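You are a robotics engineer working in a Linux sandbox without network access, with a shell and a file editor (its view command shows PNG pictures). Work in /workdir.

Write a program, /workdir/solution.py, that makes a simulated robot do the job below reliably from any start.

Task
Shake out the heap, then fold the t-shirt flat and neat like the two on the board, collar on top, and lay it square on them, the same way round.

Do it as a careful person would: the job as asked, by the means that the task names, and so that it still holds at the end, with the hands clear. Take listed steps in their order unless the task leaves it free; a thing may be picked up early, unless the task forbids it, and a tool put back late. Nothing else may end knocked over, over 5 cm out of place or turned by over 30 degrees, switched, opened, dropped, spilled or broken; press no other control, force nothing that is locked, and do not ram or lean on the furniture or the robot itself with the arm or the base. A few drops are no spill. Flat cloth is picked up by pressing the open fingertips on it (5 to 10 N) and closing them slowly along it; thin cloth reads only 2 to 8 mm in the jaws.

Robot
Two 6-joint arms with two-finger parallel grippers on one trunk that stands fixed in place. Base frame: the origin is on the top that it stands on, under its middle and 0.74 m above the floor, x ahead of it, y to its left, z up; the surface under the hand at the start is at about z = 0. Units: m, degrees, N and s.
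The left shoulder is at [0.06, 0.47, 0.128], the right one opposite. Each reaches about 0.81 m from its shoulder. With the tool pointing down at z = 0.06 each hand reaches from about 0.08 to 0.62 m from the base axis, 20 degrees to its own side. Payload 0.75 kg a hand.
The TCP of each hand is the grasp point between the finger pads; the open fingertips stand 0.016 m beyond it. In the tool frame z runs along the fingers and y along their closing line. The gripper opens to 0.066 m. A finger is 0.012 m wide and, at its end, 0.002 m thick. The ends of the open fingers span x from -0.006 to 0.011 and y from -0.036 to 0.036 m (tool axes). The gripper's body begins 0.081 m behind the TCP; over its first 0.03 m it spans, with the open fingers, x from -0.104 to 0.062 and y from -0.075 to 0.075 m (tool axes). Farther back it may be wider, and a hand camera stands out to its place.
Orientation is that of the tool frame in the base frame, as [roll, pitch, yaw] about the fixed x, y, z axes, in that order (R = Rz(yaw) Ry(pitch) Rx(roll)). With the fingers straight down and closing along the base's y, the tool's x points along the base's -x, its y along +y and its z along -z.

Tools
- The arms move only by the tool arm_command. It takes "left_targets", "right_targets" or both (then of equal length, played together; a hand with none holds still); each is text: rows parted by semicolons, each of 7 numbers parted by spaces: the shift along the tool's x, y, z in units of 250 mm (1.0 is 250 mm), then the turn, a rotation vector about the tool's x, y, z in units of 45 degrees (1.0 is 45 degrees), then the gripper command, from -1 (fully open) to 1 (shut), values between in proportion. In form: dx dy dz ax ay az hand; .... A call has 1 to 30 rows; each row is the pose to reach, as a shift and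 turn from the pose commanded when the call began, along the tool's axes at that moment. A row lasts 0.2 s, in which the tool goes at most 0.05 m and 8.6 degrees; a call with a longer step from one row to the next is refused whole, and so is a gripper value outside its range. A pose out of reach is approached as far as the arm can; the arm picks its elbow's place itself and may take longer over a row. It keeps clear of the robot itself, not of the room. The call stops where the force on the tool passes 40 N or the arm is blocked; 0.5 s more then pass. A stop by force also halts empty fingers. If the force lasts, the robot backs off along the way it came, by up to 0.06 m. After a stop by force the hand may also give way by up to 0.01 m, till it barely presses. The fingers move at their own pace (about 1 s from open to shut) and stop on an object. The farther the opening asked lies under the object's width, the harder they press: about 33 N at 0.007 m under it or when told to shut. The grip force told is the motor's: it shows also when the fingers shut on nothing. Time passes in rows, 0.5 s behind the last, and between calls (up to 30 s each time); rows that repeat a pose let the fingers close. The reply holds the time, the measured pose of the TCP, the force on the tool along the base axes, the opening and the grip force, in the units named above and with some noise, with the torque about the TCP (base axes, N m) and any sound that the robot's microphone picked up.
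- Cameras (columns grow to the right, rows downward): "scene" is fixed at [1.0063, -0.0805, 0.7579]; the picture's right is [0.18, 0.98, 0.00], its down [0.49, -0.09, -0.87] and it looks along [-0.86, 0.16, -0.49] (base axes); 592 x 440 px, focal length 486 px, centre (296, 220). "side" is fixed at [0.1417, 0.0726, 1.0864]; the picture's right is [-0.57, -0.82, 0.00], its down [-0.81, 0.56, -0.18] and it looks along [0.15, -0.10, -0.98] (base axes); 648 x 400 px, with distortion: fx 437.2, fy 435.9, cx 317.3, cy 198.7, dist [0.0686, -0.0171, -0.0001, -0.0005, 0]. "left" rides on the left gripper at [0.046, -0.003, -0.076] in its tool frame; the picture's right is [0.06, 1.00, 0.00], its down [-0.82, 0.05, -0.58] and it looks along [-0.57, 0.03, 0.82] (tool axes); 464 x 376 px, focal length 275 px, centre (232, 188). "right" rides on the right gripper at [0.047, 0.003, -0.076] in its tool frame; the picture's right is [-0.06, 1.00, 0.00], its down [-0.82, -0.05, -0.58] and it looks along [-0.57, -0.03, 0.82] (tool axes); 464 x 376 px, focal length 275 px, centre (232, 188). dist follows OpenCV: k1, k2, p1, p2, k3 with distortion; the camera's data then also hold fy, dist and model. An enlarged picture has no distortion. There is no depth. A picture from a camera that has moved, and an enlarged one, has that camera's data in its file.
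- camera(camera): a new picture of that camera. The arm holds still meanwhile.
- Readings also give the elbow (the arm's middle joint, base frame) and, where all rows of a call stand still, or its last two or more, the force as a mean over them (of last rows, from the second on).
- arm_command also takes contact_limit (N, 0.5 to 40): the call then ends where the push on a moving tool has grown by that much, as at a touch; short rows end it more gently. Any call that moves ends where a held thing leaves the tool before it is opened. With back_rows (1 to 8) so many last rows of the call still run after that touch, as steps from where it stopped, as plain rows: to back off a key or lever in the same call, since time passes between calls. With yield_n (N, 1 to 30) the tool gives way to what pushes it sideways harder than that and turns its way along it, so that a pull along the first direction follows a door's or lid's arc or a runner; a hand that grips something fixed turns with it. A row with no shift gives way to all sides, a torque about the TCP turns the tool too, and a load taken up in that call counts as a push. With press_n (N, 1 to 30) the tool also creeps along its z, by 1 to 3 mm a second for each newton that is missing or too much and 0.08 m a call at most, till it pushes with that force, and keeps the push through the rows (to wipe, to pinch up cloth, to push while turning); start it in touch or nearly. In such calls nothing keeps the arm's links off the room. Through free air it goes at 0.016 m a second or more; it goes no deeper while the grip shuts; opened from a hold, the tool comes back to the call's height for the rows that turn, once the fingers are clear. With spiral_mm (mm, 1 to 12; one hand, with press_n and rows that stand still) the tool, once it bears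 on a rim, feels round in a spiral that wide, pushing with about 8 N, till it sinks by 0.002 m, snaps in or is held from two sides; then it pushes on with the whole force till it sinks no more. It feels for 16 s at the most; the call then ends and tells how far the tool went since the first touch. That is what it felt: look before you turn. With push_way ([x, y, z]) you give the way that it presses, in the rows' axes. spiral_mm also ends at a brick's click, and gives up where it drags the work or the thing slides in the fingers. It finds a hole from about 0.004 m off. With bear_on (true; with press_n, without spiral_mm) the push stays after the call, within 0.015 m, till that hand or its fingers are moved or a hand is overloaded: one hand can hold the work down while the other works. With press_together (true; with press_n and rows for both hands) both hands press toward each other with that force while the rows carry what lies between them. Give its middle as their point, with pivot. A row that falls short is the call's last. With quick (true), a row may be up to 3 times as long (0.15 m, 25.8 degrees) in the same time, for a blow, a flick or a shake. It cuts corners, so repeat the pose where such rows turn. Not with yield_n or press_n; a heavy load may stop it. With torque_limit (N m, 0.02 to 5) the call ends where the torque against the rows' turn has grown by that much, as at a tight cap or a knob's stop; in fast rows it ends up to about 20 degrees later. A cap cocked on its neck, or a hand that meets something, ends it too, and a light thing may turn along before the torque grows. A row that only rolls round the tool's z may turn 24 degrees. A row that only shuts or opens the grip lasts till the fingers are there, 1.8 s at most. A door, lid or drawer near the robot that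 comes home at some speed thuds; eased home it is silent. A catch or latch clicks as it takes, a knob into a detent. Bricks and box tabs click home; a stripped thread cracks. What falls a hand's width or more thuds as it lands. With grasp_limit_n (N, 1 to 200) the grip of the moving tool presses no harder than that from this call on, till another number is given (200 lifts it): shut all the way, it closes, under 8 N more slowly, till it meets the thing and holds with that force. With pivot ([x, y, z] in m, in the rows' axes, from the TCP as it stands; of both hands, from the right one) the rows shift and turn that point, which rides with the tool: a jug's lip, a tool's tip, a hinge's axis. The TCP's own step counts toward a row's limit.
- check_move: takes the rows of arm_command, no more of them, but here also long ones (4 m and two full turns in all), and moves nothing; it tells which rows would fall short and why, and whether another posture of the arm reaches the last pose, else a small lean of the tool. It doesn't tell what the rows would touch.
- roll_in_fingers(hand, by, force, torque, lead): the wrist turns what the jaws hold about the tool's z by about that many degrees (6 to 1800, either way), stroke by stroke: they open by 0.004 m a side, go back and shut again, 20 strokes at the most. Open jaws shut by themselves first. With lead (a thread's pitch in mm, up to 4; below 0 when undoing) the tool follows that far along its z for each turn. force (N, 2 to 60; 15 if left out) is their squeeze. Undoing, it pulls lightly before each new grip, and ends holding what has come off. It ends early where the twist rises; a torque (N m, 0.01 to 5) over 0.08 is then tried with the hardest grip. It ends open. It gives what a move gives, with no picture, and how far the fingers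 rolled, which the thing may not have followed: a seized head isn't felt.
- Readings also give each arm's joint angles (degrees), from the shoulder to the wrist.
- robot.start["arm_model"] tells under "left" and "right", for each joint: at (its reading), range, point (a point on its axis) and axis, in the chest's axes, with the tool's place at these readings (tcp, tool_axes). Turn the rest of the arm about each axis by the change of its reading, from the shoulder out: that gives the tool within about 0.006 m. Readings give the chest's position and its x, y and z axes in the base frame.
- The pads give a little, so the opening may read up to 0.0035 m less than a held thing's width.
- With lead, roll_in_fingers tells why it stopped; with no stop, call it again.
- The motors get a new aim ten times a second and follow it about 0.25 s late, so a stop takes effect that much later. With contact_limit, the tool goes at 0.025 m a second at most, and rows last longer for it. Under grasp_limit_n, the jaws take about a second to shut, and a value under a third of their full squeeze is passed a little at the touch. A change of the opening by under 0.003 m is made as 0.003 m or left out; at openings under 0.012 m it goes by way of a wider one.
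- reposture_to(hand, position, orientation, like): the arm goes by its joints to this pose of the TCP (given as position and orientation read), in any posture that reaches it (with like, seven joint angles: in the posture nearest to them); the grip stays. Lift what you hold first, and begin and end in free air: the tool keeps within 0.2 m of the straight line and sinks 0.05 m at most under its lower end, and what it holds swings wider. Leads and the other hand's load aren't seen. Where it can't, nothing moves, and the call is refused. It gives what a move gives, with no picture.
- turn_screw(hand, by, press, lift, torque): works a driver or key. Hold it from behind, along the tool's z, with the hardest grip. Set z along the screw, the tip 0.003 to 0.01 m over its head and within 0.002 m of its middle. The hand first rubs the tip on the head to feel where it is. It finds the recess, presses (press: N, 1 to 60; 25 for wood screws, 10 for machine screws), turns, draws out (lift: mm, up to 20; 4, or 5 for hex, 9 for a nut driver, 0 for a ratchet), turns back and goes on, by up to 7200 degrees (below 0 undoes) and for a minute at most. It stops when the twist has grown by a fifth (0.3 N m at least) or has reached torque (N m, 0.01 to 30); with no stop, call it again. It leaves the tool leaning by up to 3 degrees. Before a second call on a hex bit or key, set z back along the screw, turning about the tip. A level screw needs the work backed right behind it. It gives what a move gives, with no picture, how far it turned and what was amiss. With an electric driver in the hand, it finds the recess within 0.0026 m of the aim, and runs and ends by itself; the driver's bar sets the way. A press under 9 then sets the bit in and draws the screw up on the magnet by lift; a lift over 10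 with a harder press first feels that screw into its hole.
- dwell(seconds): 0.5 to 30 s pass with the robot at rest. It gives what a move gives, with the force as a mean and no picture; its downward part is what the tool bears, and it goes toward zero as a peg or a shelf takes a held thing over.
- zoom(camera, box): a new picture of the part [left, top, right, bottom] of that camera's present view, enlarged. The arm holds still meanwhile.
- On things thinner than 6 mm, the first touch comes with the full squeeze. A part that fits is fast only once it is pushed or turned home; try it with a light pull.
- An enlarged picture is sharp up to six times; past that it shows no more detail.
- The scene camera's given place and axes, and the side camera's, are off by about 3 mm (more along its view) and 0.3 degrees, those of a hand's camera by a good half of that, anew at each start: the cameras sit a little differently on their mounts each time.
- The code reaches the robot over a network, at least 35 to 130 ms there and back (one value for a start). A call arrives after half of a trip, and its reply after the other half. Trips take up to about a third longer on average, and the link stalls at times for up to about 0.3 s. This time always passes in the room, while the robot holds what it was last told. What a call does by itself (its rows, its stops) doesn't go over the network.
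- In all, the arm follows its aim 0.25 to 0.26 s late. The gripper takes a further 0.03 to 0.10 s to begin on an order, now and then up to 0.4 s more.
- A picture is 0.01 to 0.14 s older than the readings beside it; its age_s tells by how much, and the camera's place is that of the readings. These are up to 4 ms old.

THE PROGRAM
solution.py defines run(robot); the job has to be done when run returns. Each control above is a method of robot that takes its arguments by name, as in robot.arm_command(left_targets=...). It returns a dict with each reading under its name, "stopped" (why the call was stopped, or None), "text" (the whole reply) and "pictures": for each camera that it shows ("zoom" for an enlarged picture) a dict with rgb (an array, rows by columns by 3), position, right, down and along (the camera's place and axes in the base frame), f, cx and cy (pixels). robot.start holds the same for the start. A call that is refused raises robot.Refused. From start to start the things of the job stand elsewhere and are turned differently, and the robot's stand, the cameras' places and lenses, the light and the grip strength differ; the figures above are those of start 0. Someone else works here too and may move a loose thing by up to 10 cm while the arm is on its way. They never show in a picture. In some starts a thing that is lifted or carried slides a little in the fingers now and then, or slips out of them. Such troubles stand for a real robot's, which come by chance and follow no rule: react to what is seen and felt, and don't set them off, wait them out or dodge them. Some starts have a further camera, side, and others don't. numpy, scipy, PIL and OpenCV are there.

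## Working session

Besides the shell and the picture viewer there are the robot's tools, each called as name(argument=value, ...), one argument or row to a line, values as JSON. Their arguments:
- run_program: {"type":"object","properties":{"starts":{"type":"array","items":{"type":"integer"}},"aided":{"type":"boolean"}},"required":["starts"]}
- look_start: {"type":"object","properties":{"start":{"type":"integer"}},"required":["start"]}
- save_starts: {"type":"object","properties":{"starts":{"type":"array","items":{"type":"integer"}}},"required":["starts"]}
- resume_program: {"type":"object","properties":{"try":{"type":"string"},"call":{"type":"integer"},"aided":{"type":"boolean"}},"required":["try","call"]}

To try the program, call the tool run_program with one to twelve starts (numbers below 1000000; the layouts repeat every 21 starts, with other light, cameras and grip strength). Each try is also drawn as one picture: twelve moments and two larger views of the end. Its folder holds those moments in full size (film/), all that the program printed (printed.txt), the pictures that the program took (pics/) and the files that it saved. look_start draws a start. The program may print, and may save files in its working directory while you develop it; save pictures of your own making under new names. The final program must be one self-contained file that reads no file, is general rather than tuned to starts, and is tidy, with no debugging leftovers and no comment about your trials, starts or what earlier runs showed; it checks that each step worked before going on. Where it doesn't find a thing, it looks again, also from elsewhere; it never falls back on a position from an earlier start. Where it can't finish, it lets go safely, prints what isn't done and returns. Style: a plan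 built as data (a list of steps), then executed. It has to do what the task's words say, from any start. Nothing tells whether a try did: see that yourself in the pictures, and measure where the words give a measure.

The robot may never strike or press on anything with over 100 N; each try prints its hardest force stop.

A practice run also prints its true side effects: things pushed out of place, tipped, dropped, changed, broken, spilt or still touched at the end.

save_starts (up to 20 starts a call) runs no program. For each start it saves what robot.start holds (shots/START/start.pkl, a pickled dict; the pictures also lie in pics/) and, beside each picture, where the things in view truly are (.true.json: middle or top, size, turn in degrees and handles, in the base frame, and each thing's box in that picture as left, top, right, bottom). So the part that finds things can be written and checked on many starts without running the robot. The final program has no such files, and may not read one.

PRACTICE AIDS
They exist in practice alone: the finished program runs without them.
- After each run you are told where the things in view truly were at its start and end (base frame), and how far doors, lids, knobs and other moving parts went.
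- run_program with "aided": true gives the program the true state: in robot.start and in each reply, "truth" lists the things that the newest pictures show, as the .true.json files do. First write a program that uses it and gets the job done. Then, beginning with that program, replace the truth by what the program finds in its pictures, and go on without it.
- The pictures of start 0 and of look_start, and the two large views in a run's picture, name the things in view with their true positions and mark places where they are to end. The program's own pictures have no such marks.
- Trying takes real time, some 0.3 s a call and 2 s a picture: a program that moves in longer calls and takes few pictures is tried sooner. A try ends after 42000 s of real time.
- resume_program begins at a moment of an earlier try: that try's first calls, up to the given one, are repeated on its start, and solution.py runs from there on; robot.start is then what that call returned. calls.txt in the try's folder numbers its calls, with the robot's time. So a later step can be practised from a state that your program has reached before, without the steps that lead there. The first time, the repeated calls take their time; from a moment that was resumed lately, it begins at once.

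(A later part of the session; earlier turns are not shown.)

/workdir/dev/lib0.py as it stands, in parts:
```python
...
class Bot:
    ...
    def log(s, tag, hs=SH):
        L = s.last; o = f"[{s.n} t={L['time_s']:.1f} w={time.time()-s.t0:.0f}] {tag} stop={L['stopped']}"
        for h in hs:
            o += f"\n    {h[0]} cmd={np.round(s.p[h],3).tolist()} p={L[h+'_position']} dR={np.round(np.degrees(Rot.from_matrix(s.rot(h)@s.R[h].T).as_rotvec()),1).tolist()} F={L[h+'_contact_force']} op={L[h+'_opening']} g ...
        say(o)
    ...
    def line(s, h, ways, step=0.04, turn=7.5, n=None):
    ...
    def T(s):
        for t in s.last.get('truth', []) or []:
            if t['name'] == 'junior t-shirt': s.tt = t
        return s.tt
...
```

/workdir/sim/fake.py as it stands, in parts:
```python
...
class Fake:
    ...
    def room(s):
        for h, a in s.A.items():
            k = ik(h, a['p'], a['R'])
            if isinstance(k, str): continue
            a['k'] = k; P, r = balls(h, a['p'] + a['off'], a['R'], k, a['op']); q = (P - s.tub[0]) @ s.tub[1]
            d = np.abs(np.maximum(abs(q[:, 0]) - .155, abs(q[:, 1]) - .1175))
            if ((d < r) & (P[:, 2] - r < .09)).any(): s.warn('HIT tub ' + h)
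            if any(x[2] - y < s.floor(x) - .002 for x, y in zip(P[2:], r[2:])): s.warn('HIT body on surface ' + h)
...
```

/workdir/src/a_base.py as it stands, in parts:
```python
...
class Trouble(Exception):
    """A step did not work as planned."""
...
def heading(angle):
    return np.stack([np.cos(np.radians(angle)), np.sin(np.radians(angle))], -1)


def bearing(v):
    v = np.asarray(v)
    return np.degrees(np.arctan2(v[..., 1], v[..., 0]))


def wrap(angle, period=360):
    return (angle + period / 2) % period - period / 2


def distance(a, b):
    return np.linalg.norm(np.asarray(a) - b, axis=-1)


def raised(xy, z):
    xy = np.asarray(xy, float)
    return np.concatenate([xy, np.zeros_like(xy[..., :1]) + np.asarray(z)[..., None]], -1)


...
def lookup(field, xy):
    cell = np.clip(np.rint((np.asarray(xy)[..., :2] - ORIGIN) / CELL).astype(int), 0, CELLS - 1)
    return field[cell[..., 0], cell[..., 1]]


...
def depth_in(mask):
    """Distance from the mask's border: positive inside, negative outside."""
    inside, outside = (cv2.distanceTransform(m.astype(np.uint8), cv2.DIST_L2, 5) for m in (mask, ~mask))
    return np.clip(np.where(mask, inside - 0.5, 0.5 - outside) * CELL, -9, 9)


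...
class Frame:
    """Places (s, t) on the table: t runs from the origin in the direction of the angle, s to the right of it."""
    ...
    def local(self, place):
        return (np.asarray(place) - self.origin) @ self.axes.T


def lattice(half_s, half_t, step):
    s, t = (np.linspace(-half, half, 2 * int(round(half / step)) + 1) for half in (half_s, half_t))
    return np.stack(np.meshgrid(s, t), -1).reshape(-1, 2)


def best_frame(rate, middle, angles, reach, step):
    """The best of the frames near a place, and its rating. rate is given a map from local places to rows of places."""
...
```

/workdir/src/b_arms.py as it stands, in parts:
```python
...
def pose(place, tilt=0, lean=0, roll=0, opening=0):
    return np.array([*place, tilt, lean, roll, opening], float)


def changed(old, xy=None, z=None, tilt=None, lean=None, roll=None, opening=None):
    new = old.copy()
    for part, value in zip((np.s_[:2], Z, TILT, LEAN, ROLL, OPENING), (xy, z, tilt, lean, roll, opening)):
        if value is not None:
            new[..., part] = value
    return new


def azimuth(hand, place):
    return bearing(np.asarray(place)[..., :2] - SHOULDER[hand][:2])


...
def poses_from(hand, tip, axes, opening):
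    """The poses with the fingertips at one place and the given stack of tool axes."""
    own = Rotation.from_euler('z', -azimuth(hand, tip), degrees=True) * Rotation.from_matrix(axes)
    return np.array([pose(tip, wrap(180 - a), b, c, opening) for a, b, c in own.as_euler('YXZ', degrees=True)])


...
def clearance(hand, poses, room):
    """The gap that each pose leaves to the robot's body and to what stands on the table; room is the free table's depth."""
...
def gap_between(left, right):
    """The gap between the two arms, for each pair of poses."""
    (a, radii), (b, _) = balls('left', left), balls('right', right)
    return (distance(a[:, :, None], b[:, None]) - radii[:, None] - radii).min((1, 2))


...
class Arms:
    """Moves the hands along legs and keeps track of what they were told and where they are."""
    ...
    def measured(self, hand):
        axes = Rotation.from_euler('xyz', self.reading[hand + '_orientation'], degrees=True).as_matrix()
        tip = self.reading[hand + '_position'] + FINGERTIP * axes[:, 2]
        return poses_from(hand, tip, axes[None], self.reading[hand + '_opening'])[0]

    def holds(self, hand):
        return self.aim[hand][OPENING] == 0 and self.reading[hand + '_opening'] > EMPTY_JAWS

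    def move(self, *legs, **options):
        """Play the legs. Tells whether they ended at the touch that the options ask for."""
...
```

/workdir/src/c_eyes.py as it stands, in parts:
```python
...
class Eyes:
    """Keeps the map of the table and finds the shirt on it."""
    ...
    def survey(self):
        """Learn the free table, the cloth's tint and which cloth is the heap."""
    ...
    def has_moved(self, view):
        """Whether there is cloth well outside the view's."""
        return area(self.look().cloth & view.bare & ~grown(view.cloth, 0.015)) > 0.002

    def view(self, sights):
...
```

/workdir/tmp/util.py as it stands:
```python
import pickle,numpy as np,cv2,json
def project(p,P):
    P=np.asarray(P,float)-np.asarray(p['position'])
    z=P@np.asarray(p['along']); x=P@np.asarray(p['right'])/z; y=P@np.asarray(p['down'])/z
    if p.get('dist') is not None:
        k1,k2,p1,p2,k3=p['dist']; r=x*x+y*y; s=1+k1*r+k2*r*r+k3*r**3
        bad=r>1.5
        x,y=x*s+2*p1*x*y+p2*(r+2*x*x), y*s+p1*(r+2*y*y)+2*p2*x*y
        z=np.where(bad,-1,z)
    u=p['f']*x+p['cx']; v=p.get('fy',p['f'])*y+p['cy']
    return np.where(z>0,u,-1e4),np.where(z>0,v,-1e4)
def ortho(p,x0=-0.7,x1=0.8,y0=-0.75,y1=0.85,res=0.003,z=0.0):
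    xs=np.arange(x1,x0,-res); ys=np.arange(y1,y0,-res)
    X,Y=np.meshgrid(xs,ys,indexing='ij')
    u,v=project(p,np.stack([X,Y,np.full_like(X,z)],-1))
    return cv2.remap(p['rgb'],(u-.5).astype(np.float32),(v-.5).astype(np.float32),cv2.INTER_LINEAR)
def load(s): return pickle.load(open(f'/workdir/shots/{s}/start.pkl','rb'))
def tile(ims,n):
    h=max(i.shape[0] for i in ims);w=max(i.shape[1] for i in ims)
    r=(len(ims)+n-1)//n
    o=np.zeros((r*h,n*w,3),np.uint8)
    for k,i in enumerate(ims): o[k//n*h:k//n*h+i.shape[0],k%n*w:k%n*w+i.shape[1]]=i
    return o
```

```bash
cd /workdir && for s in 1 4 9 14; do echo "== $s"; grep -v TRUTH runs/006_start$s/log.txt | grep -v ' cam ' | cut -c1-150 | sed -n 9,30p; done; grep -h 'left the tool' runs/006_*/log.txt | cut -c1-100
```

```text
== 1
[7 t=16.6 w=387] rope stop=None
    r cmd=[0.15, -0.22, 0.2] p=[0.1528, -0.2187, 0.1992] dR=[-0.2, -0.7, -0.1] F=[2.2, 3.6, 1.8] op=0.0032 gf=33.1 q=[70.2, -44.5, 0.0, 142.3, -1.0, 3
tip 2
[10 t=19.3 w=460] pinch-down stop=None
    l cmd=[0.26, -0.117, 0.024] p=[0.261, -0.1188, 0.0285] dR=[-0.2, -0.9, -0.2] F=[0.9, -4.0, 9.8] op=0.066 gf=0.1 q=[71.4, 49.0, 0.0, 53.0, -0.9, 59
[11 t=28.3 w=901] pinch stop=None
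    l cmd=[0.26, -0.117, 0.024] p=[0.2598, -0.1198, 0.0261] dR=[-0.4, -0.9, -0.3] F=[-1.9, 0.4, 9.4] op=0.005 gf=7.3 q=[71.5, 49.0, 0.0, 53.4, -0.9, 5
[13 t=30.9 w=1029] letgo stop=None
    r cmd=[0.116, -0.314, 0.24] p=[0.1141, -0.3111, 0.2325] dR=[-0.9, -0.9, 0.1] F=[-1.2, 0.7, -4.5] op=0.0656 gf=0.1 q=[80.2, -68.4, 0.0, 142.2, -8.5
[14 t=32.3 w=1088] lift stop=None
    l cmd=[0.24, 0.02, 0.7] p=[0.261, -0.1124, 0.0426] dR=[85.5, 30.8, -1.8] F=[0.3, -1.3, -3.1] op=0.0044 gf=5.1 q=[71.2, 47.7, 0.0, 52.4, -0.9, 62.9
    r cmd=[0.2, -0.3, 0.3] p=[0.1154, -0.3384, 0.2362] dR=[-14.2, 7.9, 16.3] F=[0.7, 0.2, -2.3] op=0.0656 gf=0.1 q=[91.4, -74.3, 0.0, 142.0, -17.9, 72
[15 t=35.7 w=1257] shake stop=None
    l cmd=[0.24, 0.02, 0.7] p=[0.2604, -0.109, 0.0536] dR=[84.0, 30.3, -1.8] F=[-4.5, 10.0, -0.5] op=0.0044 gf=5.4 q=[71.2, 44.9, 0.0, 55.8, -0.9, 60.
HANG dist [0.112 0.087 0.071 0.087 0.012] z [0.002 0.003 0.001 0.004 0.045]
[18 t=38.5 w=1377] rope stop=stopped in row 11 (left hand): the force on the tool passed its limit at 55 N (the readings are from after the stop); the
    l cmd=[0.25, 0.3, 0.25] p=[0.086, 0.2691, 0.0252] dR=[50.7, 38.6, -28.9] F=[-2.9, 3.1, 6.5] op=0.0044 gf=5.9 q=[76.6, -0.8, 0.0, 136.6, 6.9, 62.8,
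time_s: 38.5
left_position: [0.086, 0.2691, 0.0252]
left_orientation: [-175.1, -18.8, 107.2]
left_contact_force: [-2.9, 3.1, 6.5]
left_moment: [0.04, 0.03, 0.09]
== 4
[7 t=20.9 w=769] rope stop=None
    r cmd=[0.15, -0.22, 0.2] p=[0.1523, -0.218, 0.2004] dR=[-0.0, -1.0, -0.1] F=[2.5, 3.0, 1.2] op=0.0068 gf=9.5 q=[70.7, -44.6, 0.0, 142.3, -1.8, 38.
tip 2
[10 t=23.9 w=878] pinch-down stop=None
    l cmd=[0.166, -0.094, 0.024] p=[0.1698, -0.0939, 0.026] dR=[0.0, -1.1, 0.1] F=[0.9, 0.1, 10.7] op=0.0659 gf=0.0 q=[79.4, 48.8, 0.0, 51.9, -1.1, 75
[11 t=32.3 w=1302] pinch stop=None
    l cmd=[0.166, -0.094, 0.024] p=[0.1688, -0.0948, 0.0242] dR=[-0.3, -1.1, 0.0] F=[-0.3, -1.7, 8.5] op=0.0043 gf=4.2 q=[79.5, 48.9, 0.0, 52.2, -1.1,
[13 t=34.9 w=1404] letgo stop=None
    r cmd=[0.116, -0.314, 0.24] p=[0.1185, -0.3106, 0.2334] dR=[-0.8, -0.6, 0.0] F=[0.8, -1.3, -4.2] op=0.0659 gf=0.1 q=[71.7, -68.0, 0.0, 142.0, -1.8
[14 t=36.0 w=1441] lift stop=None
    l cmd=[0.24, 0.02, 0.7] p=[0.1681, -0.0866, 0.0473] dR=[101.2, 28.7, -6.8] F=[0.5, 0.6, -3.5] op=0.004 gf=3.6 q=[79.4, 47.0, 0.0, 51.1, -1.1, 79.0
    r cmd=[0.2, -0.3, 0.3] p=[0.1178, -0.34, 0.2362] dR=[-14.3, 7.9, 15.7] F=[-0.1, 0.9, -0.5] op=0.0659 gf=0.1 q=[79.7, -74.3, 0.0, 141.9, -10.4, 69.
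[15 t=39.1 w=1565] shake stop=None
    l cmd=[0.24, 0.02, 0.7] p=[0.1709, -0.0853, 0.0619] dR=[99.6, 28.1, -7.0] F=[-2.3, 11.9, -1.7] op=0.004 gf=3.9 q=[79.1, 44.5, 0.0, 53.1, -1.1, 77.
HANG dist [0.054 0.085 0.022 0.093 0.07 ] z [0.016 0.017 0.046 0.008 0.002]
[18 t=42.3 w=1733] rope stop=None
    l cmd=[0.25, 0.3, 0.25] p=[0.0118, 0.4241, 0.1314] dR=[77.7, 49.7, -32.2] F=[1.5, -6.4, 1.1] op=0.0043 gf=3.8 q=[92.0, -24.4, 0.0, 146.1, 13.9, 10
tip 3
UNREACHABLE right [0.1499726  0.32096338 0.124     ]
UNREACHABLE right [0.1499726  0.32096338 0.154     ]
UNREACHABLE right [0.1499726  0.32096338 0.044     ]
UNREACHABLE right [0.1499726  0.32096338 0.024     ]
== 9
    r cmd=[0.24, 0.0, 0.7] p=[0.2298, 0.0102, 0.6911] dR=[-2.0, -0.1, 0.3] F=[-2.6, -6.7, -9.8] op=0.0092 gf=24.0 q=[71.0, 8.7, 0.0, 37.7, -3.2, 23.5,
[6 t=17.1 w=600] shake stop=None
    r cmd=[0.24, 0.0, 0.7] p=[0.2293, 0.0011, 0.6999] dR=[-1.5, -0.4, 0.3] F=[-2.3, -7.1, -11.6] op=0.0092 gf=24.3 q=[70.5, 8.3, 0.0, 36.5, -1.8, 24.6
HANG dist [0.2   0.317 0.303 0.021 0.152] z [0.5   0.386 0.409 0.693 0.556]
[9 t=21.1 w=843] rope stop=None
    r cmd=[0.15, -0.22, 0.2] p=[0.1477, -0.2202, 0.1996] dR=[-0.6, -1.4, 0.1] F=[2.8, 4.0, 1.0] op=0.0092 gf=23.7 q=[72.7, -45.3, 0.0, 142.6, -4.3, 39
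tip 2
[12 t=23.9 w=944] pinch-down stop=None
    l cmd=[0.193, 0.036, 0.024] p=[0.1953, 0.0386, 0.0214] dR=[0.7, -0.9, -0.1] F=[-0.2, -0.6, 2.0] op=0.066 gf=0.0 q=[73.0, 27.5, 0.0, 91.5, -1.2, 61
[13 t=28.5 w=1139] pinch stop=None
    l cmd=[0.193, 0.036, 0.024] p=[0.2019, 0.0379, 0.019] dR=[-0.1, -1.3, 0.0] F=[2.1, -3.3, 8.0] op=0.0034 gf=26.3 q=[72.3, 27.6, 0.0, 91.9, -1.4, 60
[15 t=31.0 w=1278] letgo stop=None
    r cmd=[0.116, -0.314, 0.24] p=[0.1091, -0.3141, 0.2352] dR=[-0.7, -0.9, 0.5] F=[0.2, -0.1, -3.1] op=0.0655 gf=0.0 q=[88.3, -69.2, 0.0, 141.8, -14.
[16 t=32.5 w=1325] lift stop=None
    l cmd=[0.24, 0.02, 0.7] p=[0.1964, 0.0449, 0.0517] dR=[110.9, 11.2, -21.3] F=[-0.8, -0.4, -3.8] op=0.0034 gf=26.8 q=[72.7, 25.0, 0.0, 89.4, -1.4, 
    r cmd=[0.2, -0.3, 0.3] p=[0.1111, -0.336, 0.2383] dR=[-14.3, 7.1, 16.8] F=[2.4, -1.8, -4.1] op=0.0655 gf=0.1 q=[126.3, -73.4, 0.0, 141.7, -37.1, 8
[17 t=34.7 w=1405] shake stop=None
    l cmd=[0.24, 0.02, 0.7] p=[0.2053, 0.0445, 0.0503] dR=[110.2, 10.2, -21.3] F=[-1.8, 5.7, 0.2] op=0.0034 gf=25.7 q=[71.8, 25.0, 0.0, 89.5, -1.5, 66
HANG dist [0.192 0.076 0.02  0.305 0.138] z [0.004 0.008 0.038 0.016 0.002]
[20 t=40.1 w=1588] rope stop=None
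    l cmd=[0.25, 0.3, 0.25] p=[0.363, 0.3627, 0.446] dR=[109.0, 11.6, -22.1] F=[-2.1, 4.0, -3.7] op=0.0034 gf=25.8 q=[51.8, -0.5, 0.0, 73.0, -74.5, 11
tip 0
== 14
    r cmd=[0.24, 0.0, 0.7] p=[0.2309, 0.0057, 0.6907] dR=[-1.9, 0.0, 0.3] F=[-4.3, -5.7, -8.3] op=0.0075 gf=8.4 q=[70.6, 7.4, 0.0, 39.8, -2.4, 22.6, 1
[6 t=20.3 w=749] shake stop=None
    r cmd=[0.24, 0.0, 0.7] p=[0.234, 0.0061, 0.6927] dR=[-1.1, -0.1, -0.0] F=[-2.7, -7.4, -10.1] op=0.0075 gf=8.2 q=[70.3, 8.1, 0.0, 38.8, -2.8, 22.2,
HANG dist [0.124 0.062 0.006 0.362 0.182] z [0.57  0.639 0.694 0.338 0.511]
tip 3 0.36206698275319166
[9 t=22.1 w=850] air-pre stop=None
    l cmd=[0.141, 0.16, 0.383] p=[0.1402, 0.1614, 0.3807] dR=[1.0, -0.3, 0.1] F=[-0.4, -0.7, 2.9] op=0.066 gf=0.0 q=[76.0, -46.0, 0.0, 128.5, -3.0, 18
[11 t=26.0 w=989] air-grab stop=None
    l cmd=[0.176, 0.029, 0.368] p=[0.1717, 0.0305, 0.359] dR=[1.3, -0.4, -0.3] F=[0.9, 3.1, -1.1] op=0.0 gf=19.4 q=[76.0, -18.7, 0.0, 113.8, -4.6, 8.2
[15 t=29.2 w=1125] letgo stop=None
    r cmd=[0.204, -0.093, 0.7] p=[0.1999, -0.0872, 0.6967] dR=[-1.0, -0.4, -0.4] F=[0.9, 4.2, 5.8] op=0.066 gf=0.1 q=[70.8, -13.1, 0.0, 63.6, -5.5, 18
[16 t=32.2 w=1262] lift stop=None
    l cmd=[0.24, 0.02, 0.7] p=[0.2346, 0.0128, 0.6916] dR=[2.2, -0.1, -0.1] F=[-1.7, 5.9, -6.9] op=0.0 gf=19.2 q=[69.4, 5.7, 0.0, 38.3, -1.7, 30.1, 0.
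    r cmd=[0.2, -0.3, 0.3] p=[0.1959, -0.3013, 0.3026] dR=[0.2, -0.4, 0.1] F=[-0.1, 1.1, 2.8] op=0.066 gf=0.0 q=[53.3, -64.0, 0.0, 136.9, -3.2, 46.8, 
[17 t=36.4 w=1380] shake stop=None
    l cmd=[0.24, 0.02, 0.7] p=[0.2344, 0.0134, 0.694] dR=[1.2, 0.1, 0.4] F=[-2.5, 6.7, -11.1] op=0.0 gf=19.7 q=[69.8, 5.7, 0.0, 38.4, -3.6, 29.1, 2.2]
HANG dist [0.697 0.69  0.698 0.717 0.698] z [0.01  0.007 0.003 0.017 0.002]
tip 4 0.6975745981613722
[20 t=37.7 w=1419] air-pre stop=None
    r cmd=[0.144, -0.048, 0.105] p=[0.1413, -0.0611, 0.1031] dR=[-1.4, -0.7, -0.3] F=[-0.3, -3.3, -0.7] op=0.066 gf=0.1 q=[79.4, -3.5, 0.0, 131.9, -10
[22 t=41.5 w=1525] air-grab stop=None
    r cmd=[0.17, 0.085, 0.09] p=[0.166, 0.0792, 0.0838] dR=[-1.2, -0.8, 0.5] F=[-0.3, -4.5, 0.7] op=0.0 gf=19.4 q=[79.4, 20.9, 0.0, 104.0, -7.0, 6.1, 
[24 t=42.3 w=1344] spread stop=stopped in row 7 (left hand): the held thing left the tool; the comma
```

```bash
cd /workdir && cat > src/e_hands.py <<'EOF'
PARK = {'left': pose((0.31, 0.52, 0.28), opening=JAWS), 'right': pose((0.27, -0.48, 0.28), opening=JAWS)}


def other(hand):
    return HANDS[hand == 'left']


def stop(places, speed=0.25, turn=0, point=(0, 0)):
    """A place for each hand on a route. The jaws turn by turn, and the fingers point that many degrees aside."""
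    return dict(places=places, speed=speed, turn=turn, point=np.asarray(point))


def line_turn(before, after):
    """How far the line between the hands turns."""
    return wrap(bearing(np.subtract(after['left'], after['right'])) - bearing(np.subtract(before['left'], before['right'])))


class Hands:
    """Pinches, carries and lets go of cloth, in poses that keep clear of the robot and the room."""

    def __init__(self, arms, eyes):
        self.arms, self.eyes = arms, eyes

    def holding(self):
        return [hand for hand in HANDS if self.arms.holds(hand)]

    def check(self, hands):
        if not all(self.arms.holds(hand) for hand in hands):
            raise Trouble('a hand holds no cloth')

    def cheapest(self, options):
        """Of each hand's poses with their costs, the cheapest with room to spare, and the cost."""
        short = {}
        for hand, (poses, costs) in options.items():
            gap = clearance(hand, poses, self.eyes.room)
            costs = costs + 60 * np.maximum(0.025 - gap, 0) + 1000 * ((gap < 0) | (abs(poses[:, ROLL]) > 160))
            best = np.argsort(costs)[:24]
            short[hand] = poses[best], costs[best]
        picks = np.array(list(itertools.product(*(range(len(costs)) for _, costs in short.values()))))
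        poses = {hand: short[hand][0][picks[:, i]] for i, hand in enumerate(short)}
        total = sum(short[hand][1][picks[:, i]] for i, hand in enumerate(short))
        if len(short) == 2:
            gap = gap_between(poses['left'], poses['right'])
            total = total + 60 * np.maximum(0.04 - gap, 0) + 1000 * (gap < 0.012)
        if total.min() >= 1000:
            raise Trouble('there is no room for the hands')
        return {hand: poses[hand][total.argmin()] for hand in poses}, total.min()

    def pinches(self, targets, ends=None, turn=0, leeway=90, surface=0.0, kept=()):
        """Poses that pinch at each hand's (place, way of closing) and can go on, turning, to its end; and their cost."""
        options = {hand: (self.arms.aim[hand][None], np.zeros(1)) for hand in kept}
        for hand, (place, way) in targets.items():
            twist, lean, flip = np.array(list(itertools.product(range(-leeway, leeway + 1, 15), range(-45, 46, 9), (0, 180)))).T
            closing = raised(heading(bearing(way) + twist + flip), 0)
            fingers = Rotation.from_rotvec(closing * lean[:, None], degrees=True).apply((0, 0, -1))
            poses = poses_from(hand, raised(place, surface + 0.004), np.stack([np.cross(closing, fingers), closing, fingers], -1), PINCH)
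            later = poses[:, ROLL] - turn + (wrap(azimuth(hand, ends[hand]) - azimuth(hand, place)) if ends else 0)
            options[hand] = poses, abs(twist) / 35 + abs(lean) / 25 + (poses[:, ROLL] / 130) ** 2 + (later / 130) ** 4
        poses, cost = self.cheapest(options)
        return {hand: poses[hand] for hand in targets}, cost

    def approach(self, poses, view, hover=0.035):
        """Bring the open fingers over the cloth, and make sure that it still lies as in the view."""
        def lifted(height):
            return {hand: changed(p, z=p[Z] + height) for hand, p in poses.items()}

        self.arms.move(*self.release(poses), leg(lifted(max(hover, 0.15)), 0.7, swing=True), leg(lifted(hover), 0.4))
        if self.eyes.has_moved(view):
            raise Trouble('the shirt was moved')

    def pinch(self, poses, view, force=7):
        """Press the open fingertips on the cloth and shut them."""
        self.approach(poses, view)
        down = {hand: changed(p, xy=2 * p[:2] - self.arms.measured(hand)[:2], z=p[Z] + 0.002) for hand, p in poses.items()}
        shut = {hand: changed(p, opening=0) for hand, p in down.items()}
        self.arms.move(leg(down, 0.1), leg(down, rows=3), leg(shut), press_n=force)
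        self.check(poses)

    def route(self, stops, start=None):
        """Legs through the stops, and their cost. The jaws of two hands turn with the line between them."""
        last, legs, total = dict(start or self.arms.aim), [], 0
        twisted = dict.fromkeys(HANDS, 0)
        tilt, share, twist = np.array(list(itertools.product(range(-50, 121, 10), (0, 0.5, 1), (0, -20, 20, -45, 45, -80, 80, -120, 120)))).T
        for places, speed, turn, point in (s.values() for s in stops):
            options, rolls = {}, {}
            for hand, place in places.items():
                lean, forward = Frame((0, 0), azimuth(hand, place)).local(point)
                rolls[hand] = last[hand][ROLL] - twisted[hand] + wrap(azimuth(hand, place) - azimuth(hand, last[hand])) - turn
                poses = changed(np.tile(pose(place), (len(tilt), 1)), tilt=tilt, lean=lean * share, roll=rolls[hand] + twist)
                costs = abs(twist) / 30 + abs(tilt - last[hand][TILT]) / 90 + abs(lean) * (1 - share) / 35
                options[hand] = poses, costs + abs(tilt - forward - max(200 * place[Z] - 40, 0)) / 35
            poses, cost = self.cheapest(options)
            twisted.update({hand: poses[hand][ROLL] - rolls[hand] for hand in poses})
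            legs.append(leg(poses, speed))
            last.update(poses)
            total += cost
        return legs, total

    def carry(self, stops):
        self.arms.move(*self.route(stops)[0])
        self.check(stops[0]['places'])

    def hoist(self, places, turn=0):
        """Lift the cloth, let it hang from the places, and shake it."""
        now = {hand: self.arms.aim[hand][:3] for hand in places}
        clear = {hand: raised(p[:2], max(p[Z], 0.16)) for hand, p in now.items()}
        half = {hand: (clear[hand] + places[hand]) / 2 for hand in places}
        legs, _ = self.route([stop(clear, 0.35), stop(half, 0.5, turn / 2), stop(places, 0.5, turn / 2)])
        up = legs[-1]['poses']
        down = {hand: changed(p, z=p[Z] - 0.12) for hand, p in up.items()}
        self.arms.move(*legs, *[leg(down, 0.7), leg(up, 0.7)] * 2)
        self.check(places)

    def release(self, hands):
        """Legs that open the jaws and rise out of the cloth."""
        here = {hand: changed(self.arms.aim[hand], opening=max(self.arms.aim[hand][OPENING], PINCH)) for hand in hands}
        legs = [leg(here)] if any(self.arms.aim[hand][OPENING] == 0 for hand in hands) else []
        if any(p[Z] < 0.15 for p in here.values()):
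            legs.append(leg({hand: changed(p, z=p[Z] + 0.04) for hand, p in here.items()}, 0.2))
            legs.append(leg({hand: changed(p, z=max(p[Z] + 0.04, 0.17)) for hand, p in here.items()}, 0.6))
        return legs

    def park(self, hands=HANDS):
        """Let go and get out of the cameras' way."""
        if any(distance(self.arms.aim[hand][:3], PARK[hand][:3]) > 0.01 for hand in hands):
            self.arms.move(*self.release(hands), leg({hand: PARK[hand] for hand in hands}, 0.7, swing=True))


class Sites:
    """Finds the places on the table that leave the most room for each piece of work."""

    def __init__(self, eyes):
        self.room, self.sweep = eyes.room, eyes.sweep
        self.access = {hand: self.access_map(hand) for hand in HANDS}
        self.reach = {hand: 0.75 - distance(GRID, SHOULDER[hand][:2]) for hand in HANDS}
        self.middle = GRID.reshape(-1, 2)[np.min([self.room, *self.access.values()], 0).argmax()]
        self.lanes = {hand: self.lane(hand) for hand in HANDS}
        self.berths = {(hand, side): self.berth(hand, side) for hand in HANDS for side in (-1, 1)}

    def access_map(self, hand):
        """How deep each place lies in the part of the table where the hand can pinch."""
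        places = raised(GRID[3::6, 3::6].reshape(-1, 2), 0.005)
        good = np.zeros(len(places), bool)
        for tilt, roll in ((0, 0), (0, 90), (20, 0), (40, 0)):
            good |= clearance(hand, np.hstack([places, np.tile((tilt, 0, roll, 0), (len(places), 1))]), self.room) > 0
        return depth_in(np.kron(good.reshape(CELLS // 6, -1), np.ones((6, 6))) > 0)

    def roomiest(self, needs, angles, reach):
        """The frame that best meets needs of (map, local places, least depth), and the margin that is left."""
        def rate(place):
            margins = [lookup(field, place(points)).min(1) - least for field, points, least in needs]
            return -0.01 * np.log(np.exp(np.divide(margins, -0.01).clip(-50, 50)).sum(0))

        frame, _ = best_frame(rate, self.middle, angles, reach, 0.025)
        return best_frame(rate, frame.origin, frame.angle + np.arange(-6, 7, 3), 0.02, 0.005)

    def lane(self, hand):
        """Where one hand can trail the shirt along the table. It ends at the origin, and t runs to the tail."""
        return self.roomiest([(self.room, lattice(0.07, 0.22, 0.07) + (0, 0.3), 0), (self.room, (0, 0), 0.03),
                              (self.access[hand], (0, 0), 0), (self.reach[hand], (0, 0.5), 0.04),
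                              (self.access[other(hand)], [(0, 0.22), (0, 0.48)], 0.02)], range(0, 360, 10), 0.4)[0]

    def landing(self, width):
        """Where both hands can draw the shirt out. They end on either side of the origin, and t runs to the tail."""
        needs = [(self.room, lattice(width / 2, 0.02, 0.04), 0.01), (self.room, [(-0.12, 0.33), (0.12, 0.33)], 0),
                 (self.sweep, lattice(0.19, 0.2, 0.05) + (0, 0.25), -0.015)]
        for hand, s in zip(HANDS, (-width / 2, width / 2)):
            needs += [(self.access[hand], (s, 0), 0), (self.room, (s, 0), 0.03), (self.reach[hand], (s, 0.36), 0.03)]
        return self.roomiest(needs, range(-40, 61, 10), 0.25)[0]

    def berth(self, hand, side):
        """Where the shirt can lie and be folded when it is laid with that side leading and that hand at its sleeve."""
        sleeve, hem, mirror = hand, other(hand), np.array([side, 1])
        needs = [(self.room, lattice(0.1, 0.215, 0.035), 0), (self.sweep, lattice(0.07, 0.215, 0.07) - (0.17, 0), -0.01),
                 (self.room, [(-0.15, -0.2), (-0.245, 0.12)], 0.005), (self.sweep, [(-0.32, 0.06), (-0.32, 0.16)], -0.02),
                 (self.access[hem], [(-0.15, -0.2), (0.13, -0.2), (0, -0.21)], 0), (self.reach[hem], [(-0.26, -0.2), (0, 0.14)], 0),
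                 (self.access[sleeve], [(-0.245, 0.12), (0.12, 0.12), (0, -0.21)], 0), (self.reach[sleeve], (-0.22, 0.12), 0.04)]
        around = 90 if hand == 'left' else -90
        return self.roomiest([(field, points * mirror, least) for field, points, least in needs], range(around - 60, around + 61, 10), 0.2)


EOF
cat > tmp/v12.py <<'EOF'
import sys,time
for f in ('a_base','b_arms','c_eyes','d_shape','e_hands'): exec(open(f'/workdir/src/{f}.py').read())
from util import load,tile
class R:
    def __init__(s,S): s.start=S; s.now=S
    def camera(s,camera): return s.now
def px(p): return tuple(int(v) for v in ((np.asarray(p)-ORIGIN)/CELL)[::-1])
ims=[]
for s in map(int,sys.argv[1:]):
    S=load(s); r=R(S); A=Arms(r); e=Eyes(r,A); e.survey(); t0=time.time(); T=Sites(e); dt=time.time()-t0
    print(s,round(dt,1),T.middle.round(2),{k:(f.origin.round(2).tolist(),int(f.angle),round(m,3)) for k,(f,m) in T.berths.items()})
    base=np.dstack([e.table*120+(e.sweep>0)*50]*3).astype('u1')
    im=base.copy()
    for h,c in zip(HANDS,((0,0,255),(0,255,0))):
        f=T.lanes[h]; cv2.line(im,px(f.origin),px(f.place((0,.5))),c,2); cv2.circle(im,px(f.origin),5,c,-1)
    for w,c in ((.31,(255,0,0)),(.52,(255,255,0))):
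        f=T.landing(w); cv2.polylines(im,[np.array([px(f.place(q)) for q in ((-w/2,0),(w/2,0),(.17,.42),(-.17,.42))])],True,c,1)
    ims.append(im[::-1,::-1][20:400,60:440])
    for hand in HANDS:
        im=base.copy()
        for side,c in ((-1,(0,0,255)),(1,(0,255,0))):
            f,m=T.berths[hand,side]
            P=np.array([(.1,-.22),(.1,.2),(0,.22),(-.168,.185),(-.265,.135),(-.212,.035),(-.168,.06),(-.168,-.22)])*(side,1)
            cv2.polylines(im,[np.array([px(f.place(q)) for q in P])],True,c,1)
        ims.append(im[::-1,::-1][20:400,60:440])
cv2.imwrite('/workdir/tmp/o.png',cv2.resize(tile(ims,6),None,fx=.7,fy=.7,interpolation=cv2.INTER_AREA))
EOF
cd tmp && OPENBLAS_NUM_THREADS=1 python v12.py 0 1 3 5 8 12 18 19
```

```text
0 0.7 [0.25 0.07] {('left', -1): ([0.15, 0.07], 136, np.float64(-0.01)), ('left', 1): ([0.2, 0.12], 130, np.float64(-0.008)), ('right', -1): ([0.19, 0.07], -60, np.float64(-0.0)), ('right', 1): ([0.18, 0.05], -57, np.float64(0.016))}
1 0.7 [0.26 0.06] {('left', -1): ([0.13, 0.07], 93, np.float64(-0.021)), ('left', 1): ([0.22, -0.05], 50, np.float64(-0.0)), ('right', -1): ([0.18, -0.11], -130, np.float64(-0.007)), ('right', 1): ([0.19, 0.06], -67, np.float64(-0.002))}
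3 0.7 [0.26 0.06] {('left', -1): ([0.18, -0.01], 57, np.float64(-0.004)), ('left', 1): ([0.22, -0.06], 47, np.float64(0.0)), ('right', -1): ([0.19, -0.05], -114, np.float64(-0.009)), ('right', 1): ([0.18, 0.04], -70, np.float64(0.006))}
5 0.7 [0.21 0.1 ] {('left', -1): ([0.1, 0.1], 127, np.float64(-0.017)), ('left', 1): ([0.11, 0.13], 150, np.float64(-0.015)), ('right', -1): ([0.15, 0.07], -53, np.float64(-0.014)), ('right', 1): ([0.14, 0.07], -57, np.float64(-0.007))}
8 0.7 [0.25 0.07] {('left', -1): ([0.19, 0.03], 60, np.float64(-0.006)), ('left', 1): ([0.23, -0.05], 50, np.float64(0.002)), ('right', -1): ([0.22, 0.06], -47, np.float64(0.004)), ('right', 1): ([0.18, 0.05], -57, np.float64(0.016))}
12 0.7 [0.2  0.12] {('left', -1): ([0.1, 0.11], 126, np.float64(-0.024)), ('left', 1): ([0.1, 0.11], 147, np.float64(-0.02)), ('right', -1): ([0.17, 0.09], -53, np.float64(-0.022)), ('right', 1): ([0.14, 0.08], -54, np.float64(-0.02))}
18 0.7 [0.2  0.11] {('left', -1): ([0.1, 0.09], 123, np.float64(-0.029)), ('left', 1): ([0.09, 0.11], 143, np.float64(-0.027)), ('right', -1): ([0.19, 0.1], -50, np.float64(-0.024)), ('right', 1): ([0.17, 0.09], -50, np.float64(-0.023))}
19 0.7 [0.21 0.1 ] {('left', -1): ([0.1, 0.1], 126, np.float64(-0.021)), ('left', 1): ([0.08, 0.11], 140, np.float64(-0.019)), ('right', -1): ([0.17, 0.08], -53, np.float64(-0.015)), ('right', 1): ([0.13, 0.07], -60, np.float64(-0.01))}
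```

View /workdir/tmp/o.png

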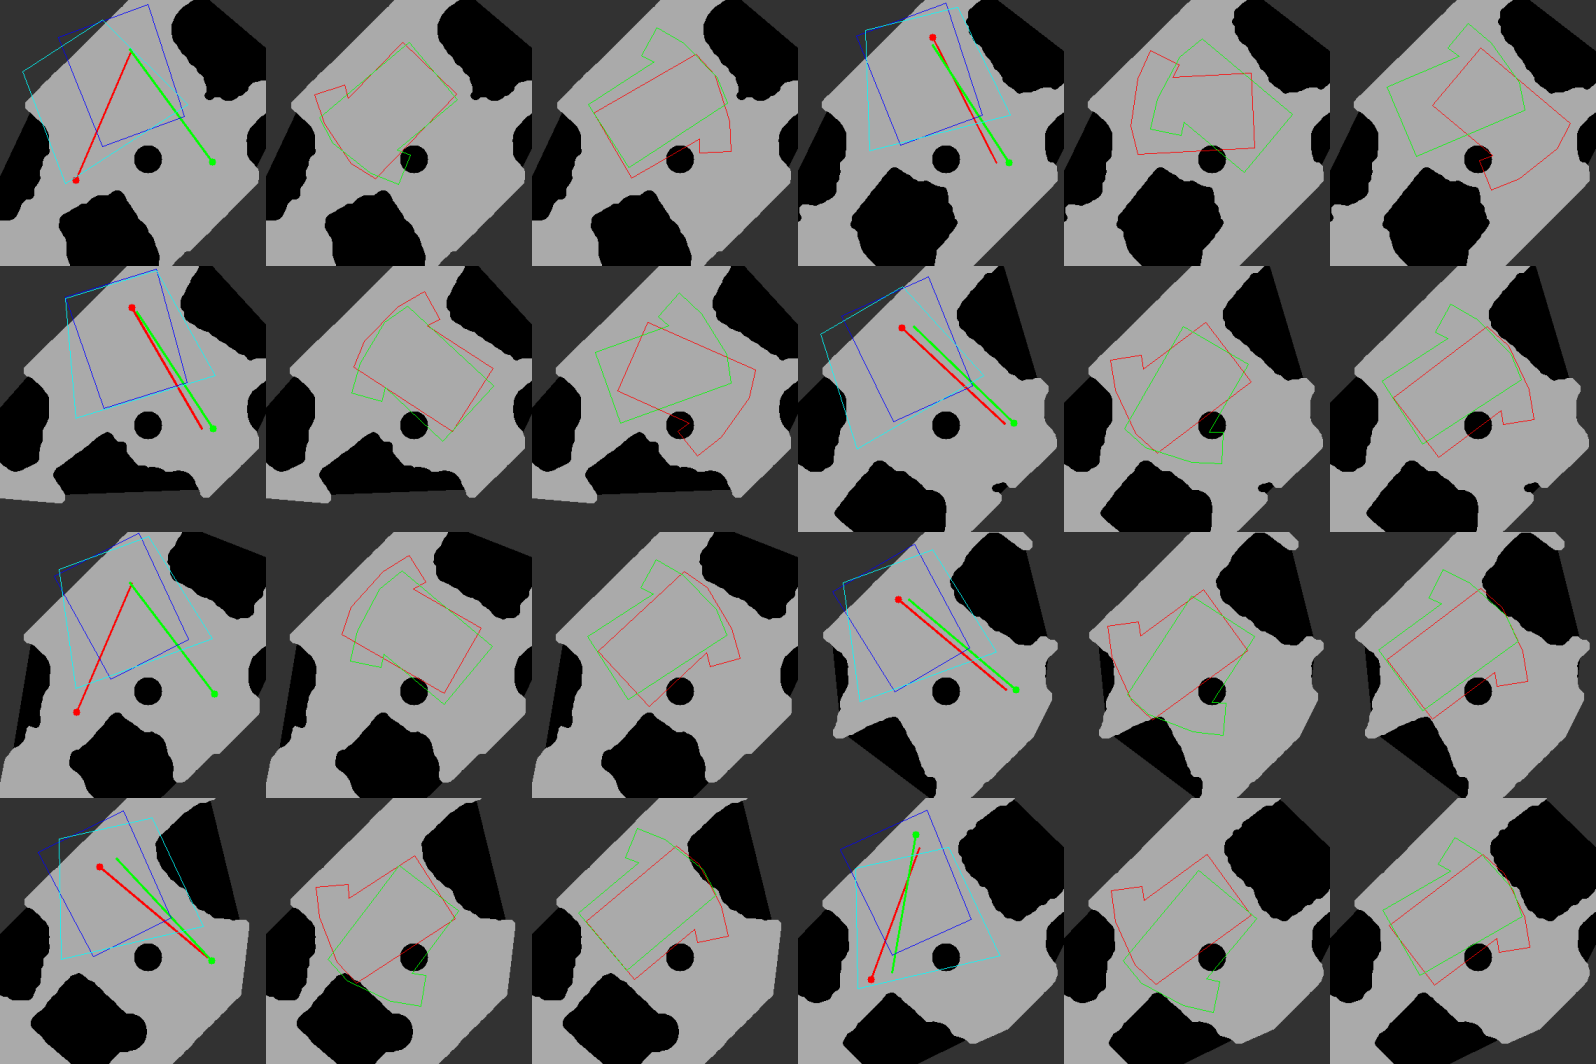

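```bash
cd /workdir && python - <<'EOF'
import re
s=open('src/e_hands.py').read()
s=s.replace("""        self.room, self.sweep = eyes.room, eyes.sweep
""","""        self.room, self.sweep, self.off_mast = eyes.room, eyes.sweep, 4 * (distance(GRID, 0) - MAST[0][2])
""")
s=s.replace("""        needs = [(self.room, lattice(0.1, 0.215, 0.035), 0), (self.sweep, lattice(0.07, 0.215, 0.07) - (0.17, 0), -0.01),
                 (self.room, [(-0.15, -0.2), (-0.245, 0.12)], 0.005), (self.sweep, [(-0.32, 0.06), (-0.32, 0.16)], -0.02),
""","""        swept = np.vstack([lattice(0.17, 0.215, 0.04) - (0.06, 0), lattice(0.04, 0.08, 0.04) + (-0.28, 0.11)])
        needs = [(self.room, lattice(0.1, 0.215, 0.035), -0.01), (self.sweep, swept, -0.03), (self.off_mast, swept, 0),
                 (self.room, [(-0.15, -0.2), (-0.245, 0.12)], 0.005),
""")
open('src/e_hands.py','w').write(s)
s=open('tmp/v12.py').read()
s=s.replace("    im=base.copy()\n    for h,c","""    import glob,json
    for f in glob.glob(f'/workdir/shots/{s}/pics/*.true.json'):
        for t in json.load(open(f))['things']:
            if t['name']=='shirt tub': F=Frame(t['centre'][:2],t['yaw']); cv2.polylines(base,[np.array([px(F.place(q)) for q in np.array([(1,1),(1,-1),(-1,-1),(-1,1)])*(.1175,.155)])],True,(0,255,255),1)
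    im=base.copy()
    for h,c""",1).replace("round(m,3)","float(round(m,3))")
open('tmp/v12.py','w').write(s)
EOF
cd tmp && OPENBLAS_NUM_THREADS=1 python v12.py 0 1 3 5 8 12 18 19
```

```text
0 0.8 [0.25 0.07] {('left', -1): ([0.14, 0.09], 137, -0.011), ('left', 1): ([0.28, 0.07], 34, -0.024), ('right', -1): ([0.29, 0.12], -40, -0.012), ('right', 1): ([0.18, 0.05], -57, 0.02)}
1 0.8 [0.26 0.06] {('left', -1): ([0.18, 0.07], 137, -0.019), ('left', 1): ([0.32, -0.03], 30, -0.018), ('right', -1): ([0.29, 0.12], -40, -0.012), ('right', 1): ([0.19, 0.06], -67, -0.001)}
3 0.8 [0.26 0.06] {('left', -1): ([0.19, -0.0], 57, -0.002), ('left', 1): ([0.34, -0.05], 27, -0.011), ('right', -1): ([0.3, 0.11], -40, -0.013), ('right', 1): ([0.17, 0.03], -73, 0.009)}
5 0.8 [0.21 0.1 ] {('left', -1): ([0.12, 0.1], 134, -0.021), ('left', 1): ([0.27, 0.06], 30, -0.023), ('right', -1): ([0.27, 0.13], -44, -0.029), ('right', 1): ([0.16, 0.07], -57, -0.004)}
8 0.7 [0.25 0.07] {('left', -1): ([0.22, 0.04], 60, -0.006), ('left', 1): ([0.34, -0.02], 33, -0.014), ('right', -1): ([0.3, 0.11], -40, -0.014), ('right', 1): ([0.18, 0.05], -57, 0.02)}
12 0.7 [0.2  0.12] {('left', -1): ([0.11, 0.11], 127, -0.028), ('left', 1): ([0.27, 0.06], 30, -0.023), ('right', -1): ([0.26, 0.13], -46, -0.042), ('right', 1): ([0.15, 0.08], -54, -0.016)}
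18 0.7 [0.2  0.11] {('left', -1): ([0.11, 0.11], 127, -0.029), ('left', 1): ([0.26, 0.08], 30, -0.03), ('right', -1): ([0.25, 0.13], -46, -0.043), ('right', 1): ([0.18, 0.09], -50, -0.02)}
19 0.8 [0.21 0.1 ] {('left', -1): ([0.11, 0.11], 127, -0.024), ('left', 1): ([0.27, 0.08], 33, -0.03), ('right', -1): ([0.26, 0.11], -53, -0.034), ('right', 1): ([0.16, 0.08], -57, -0.005)}
```

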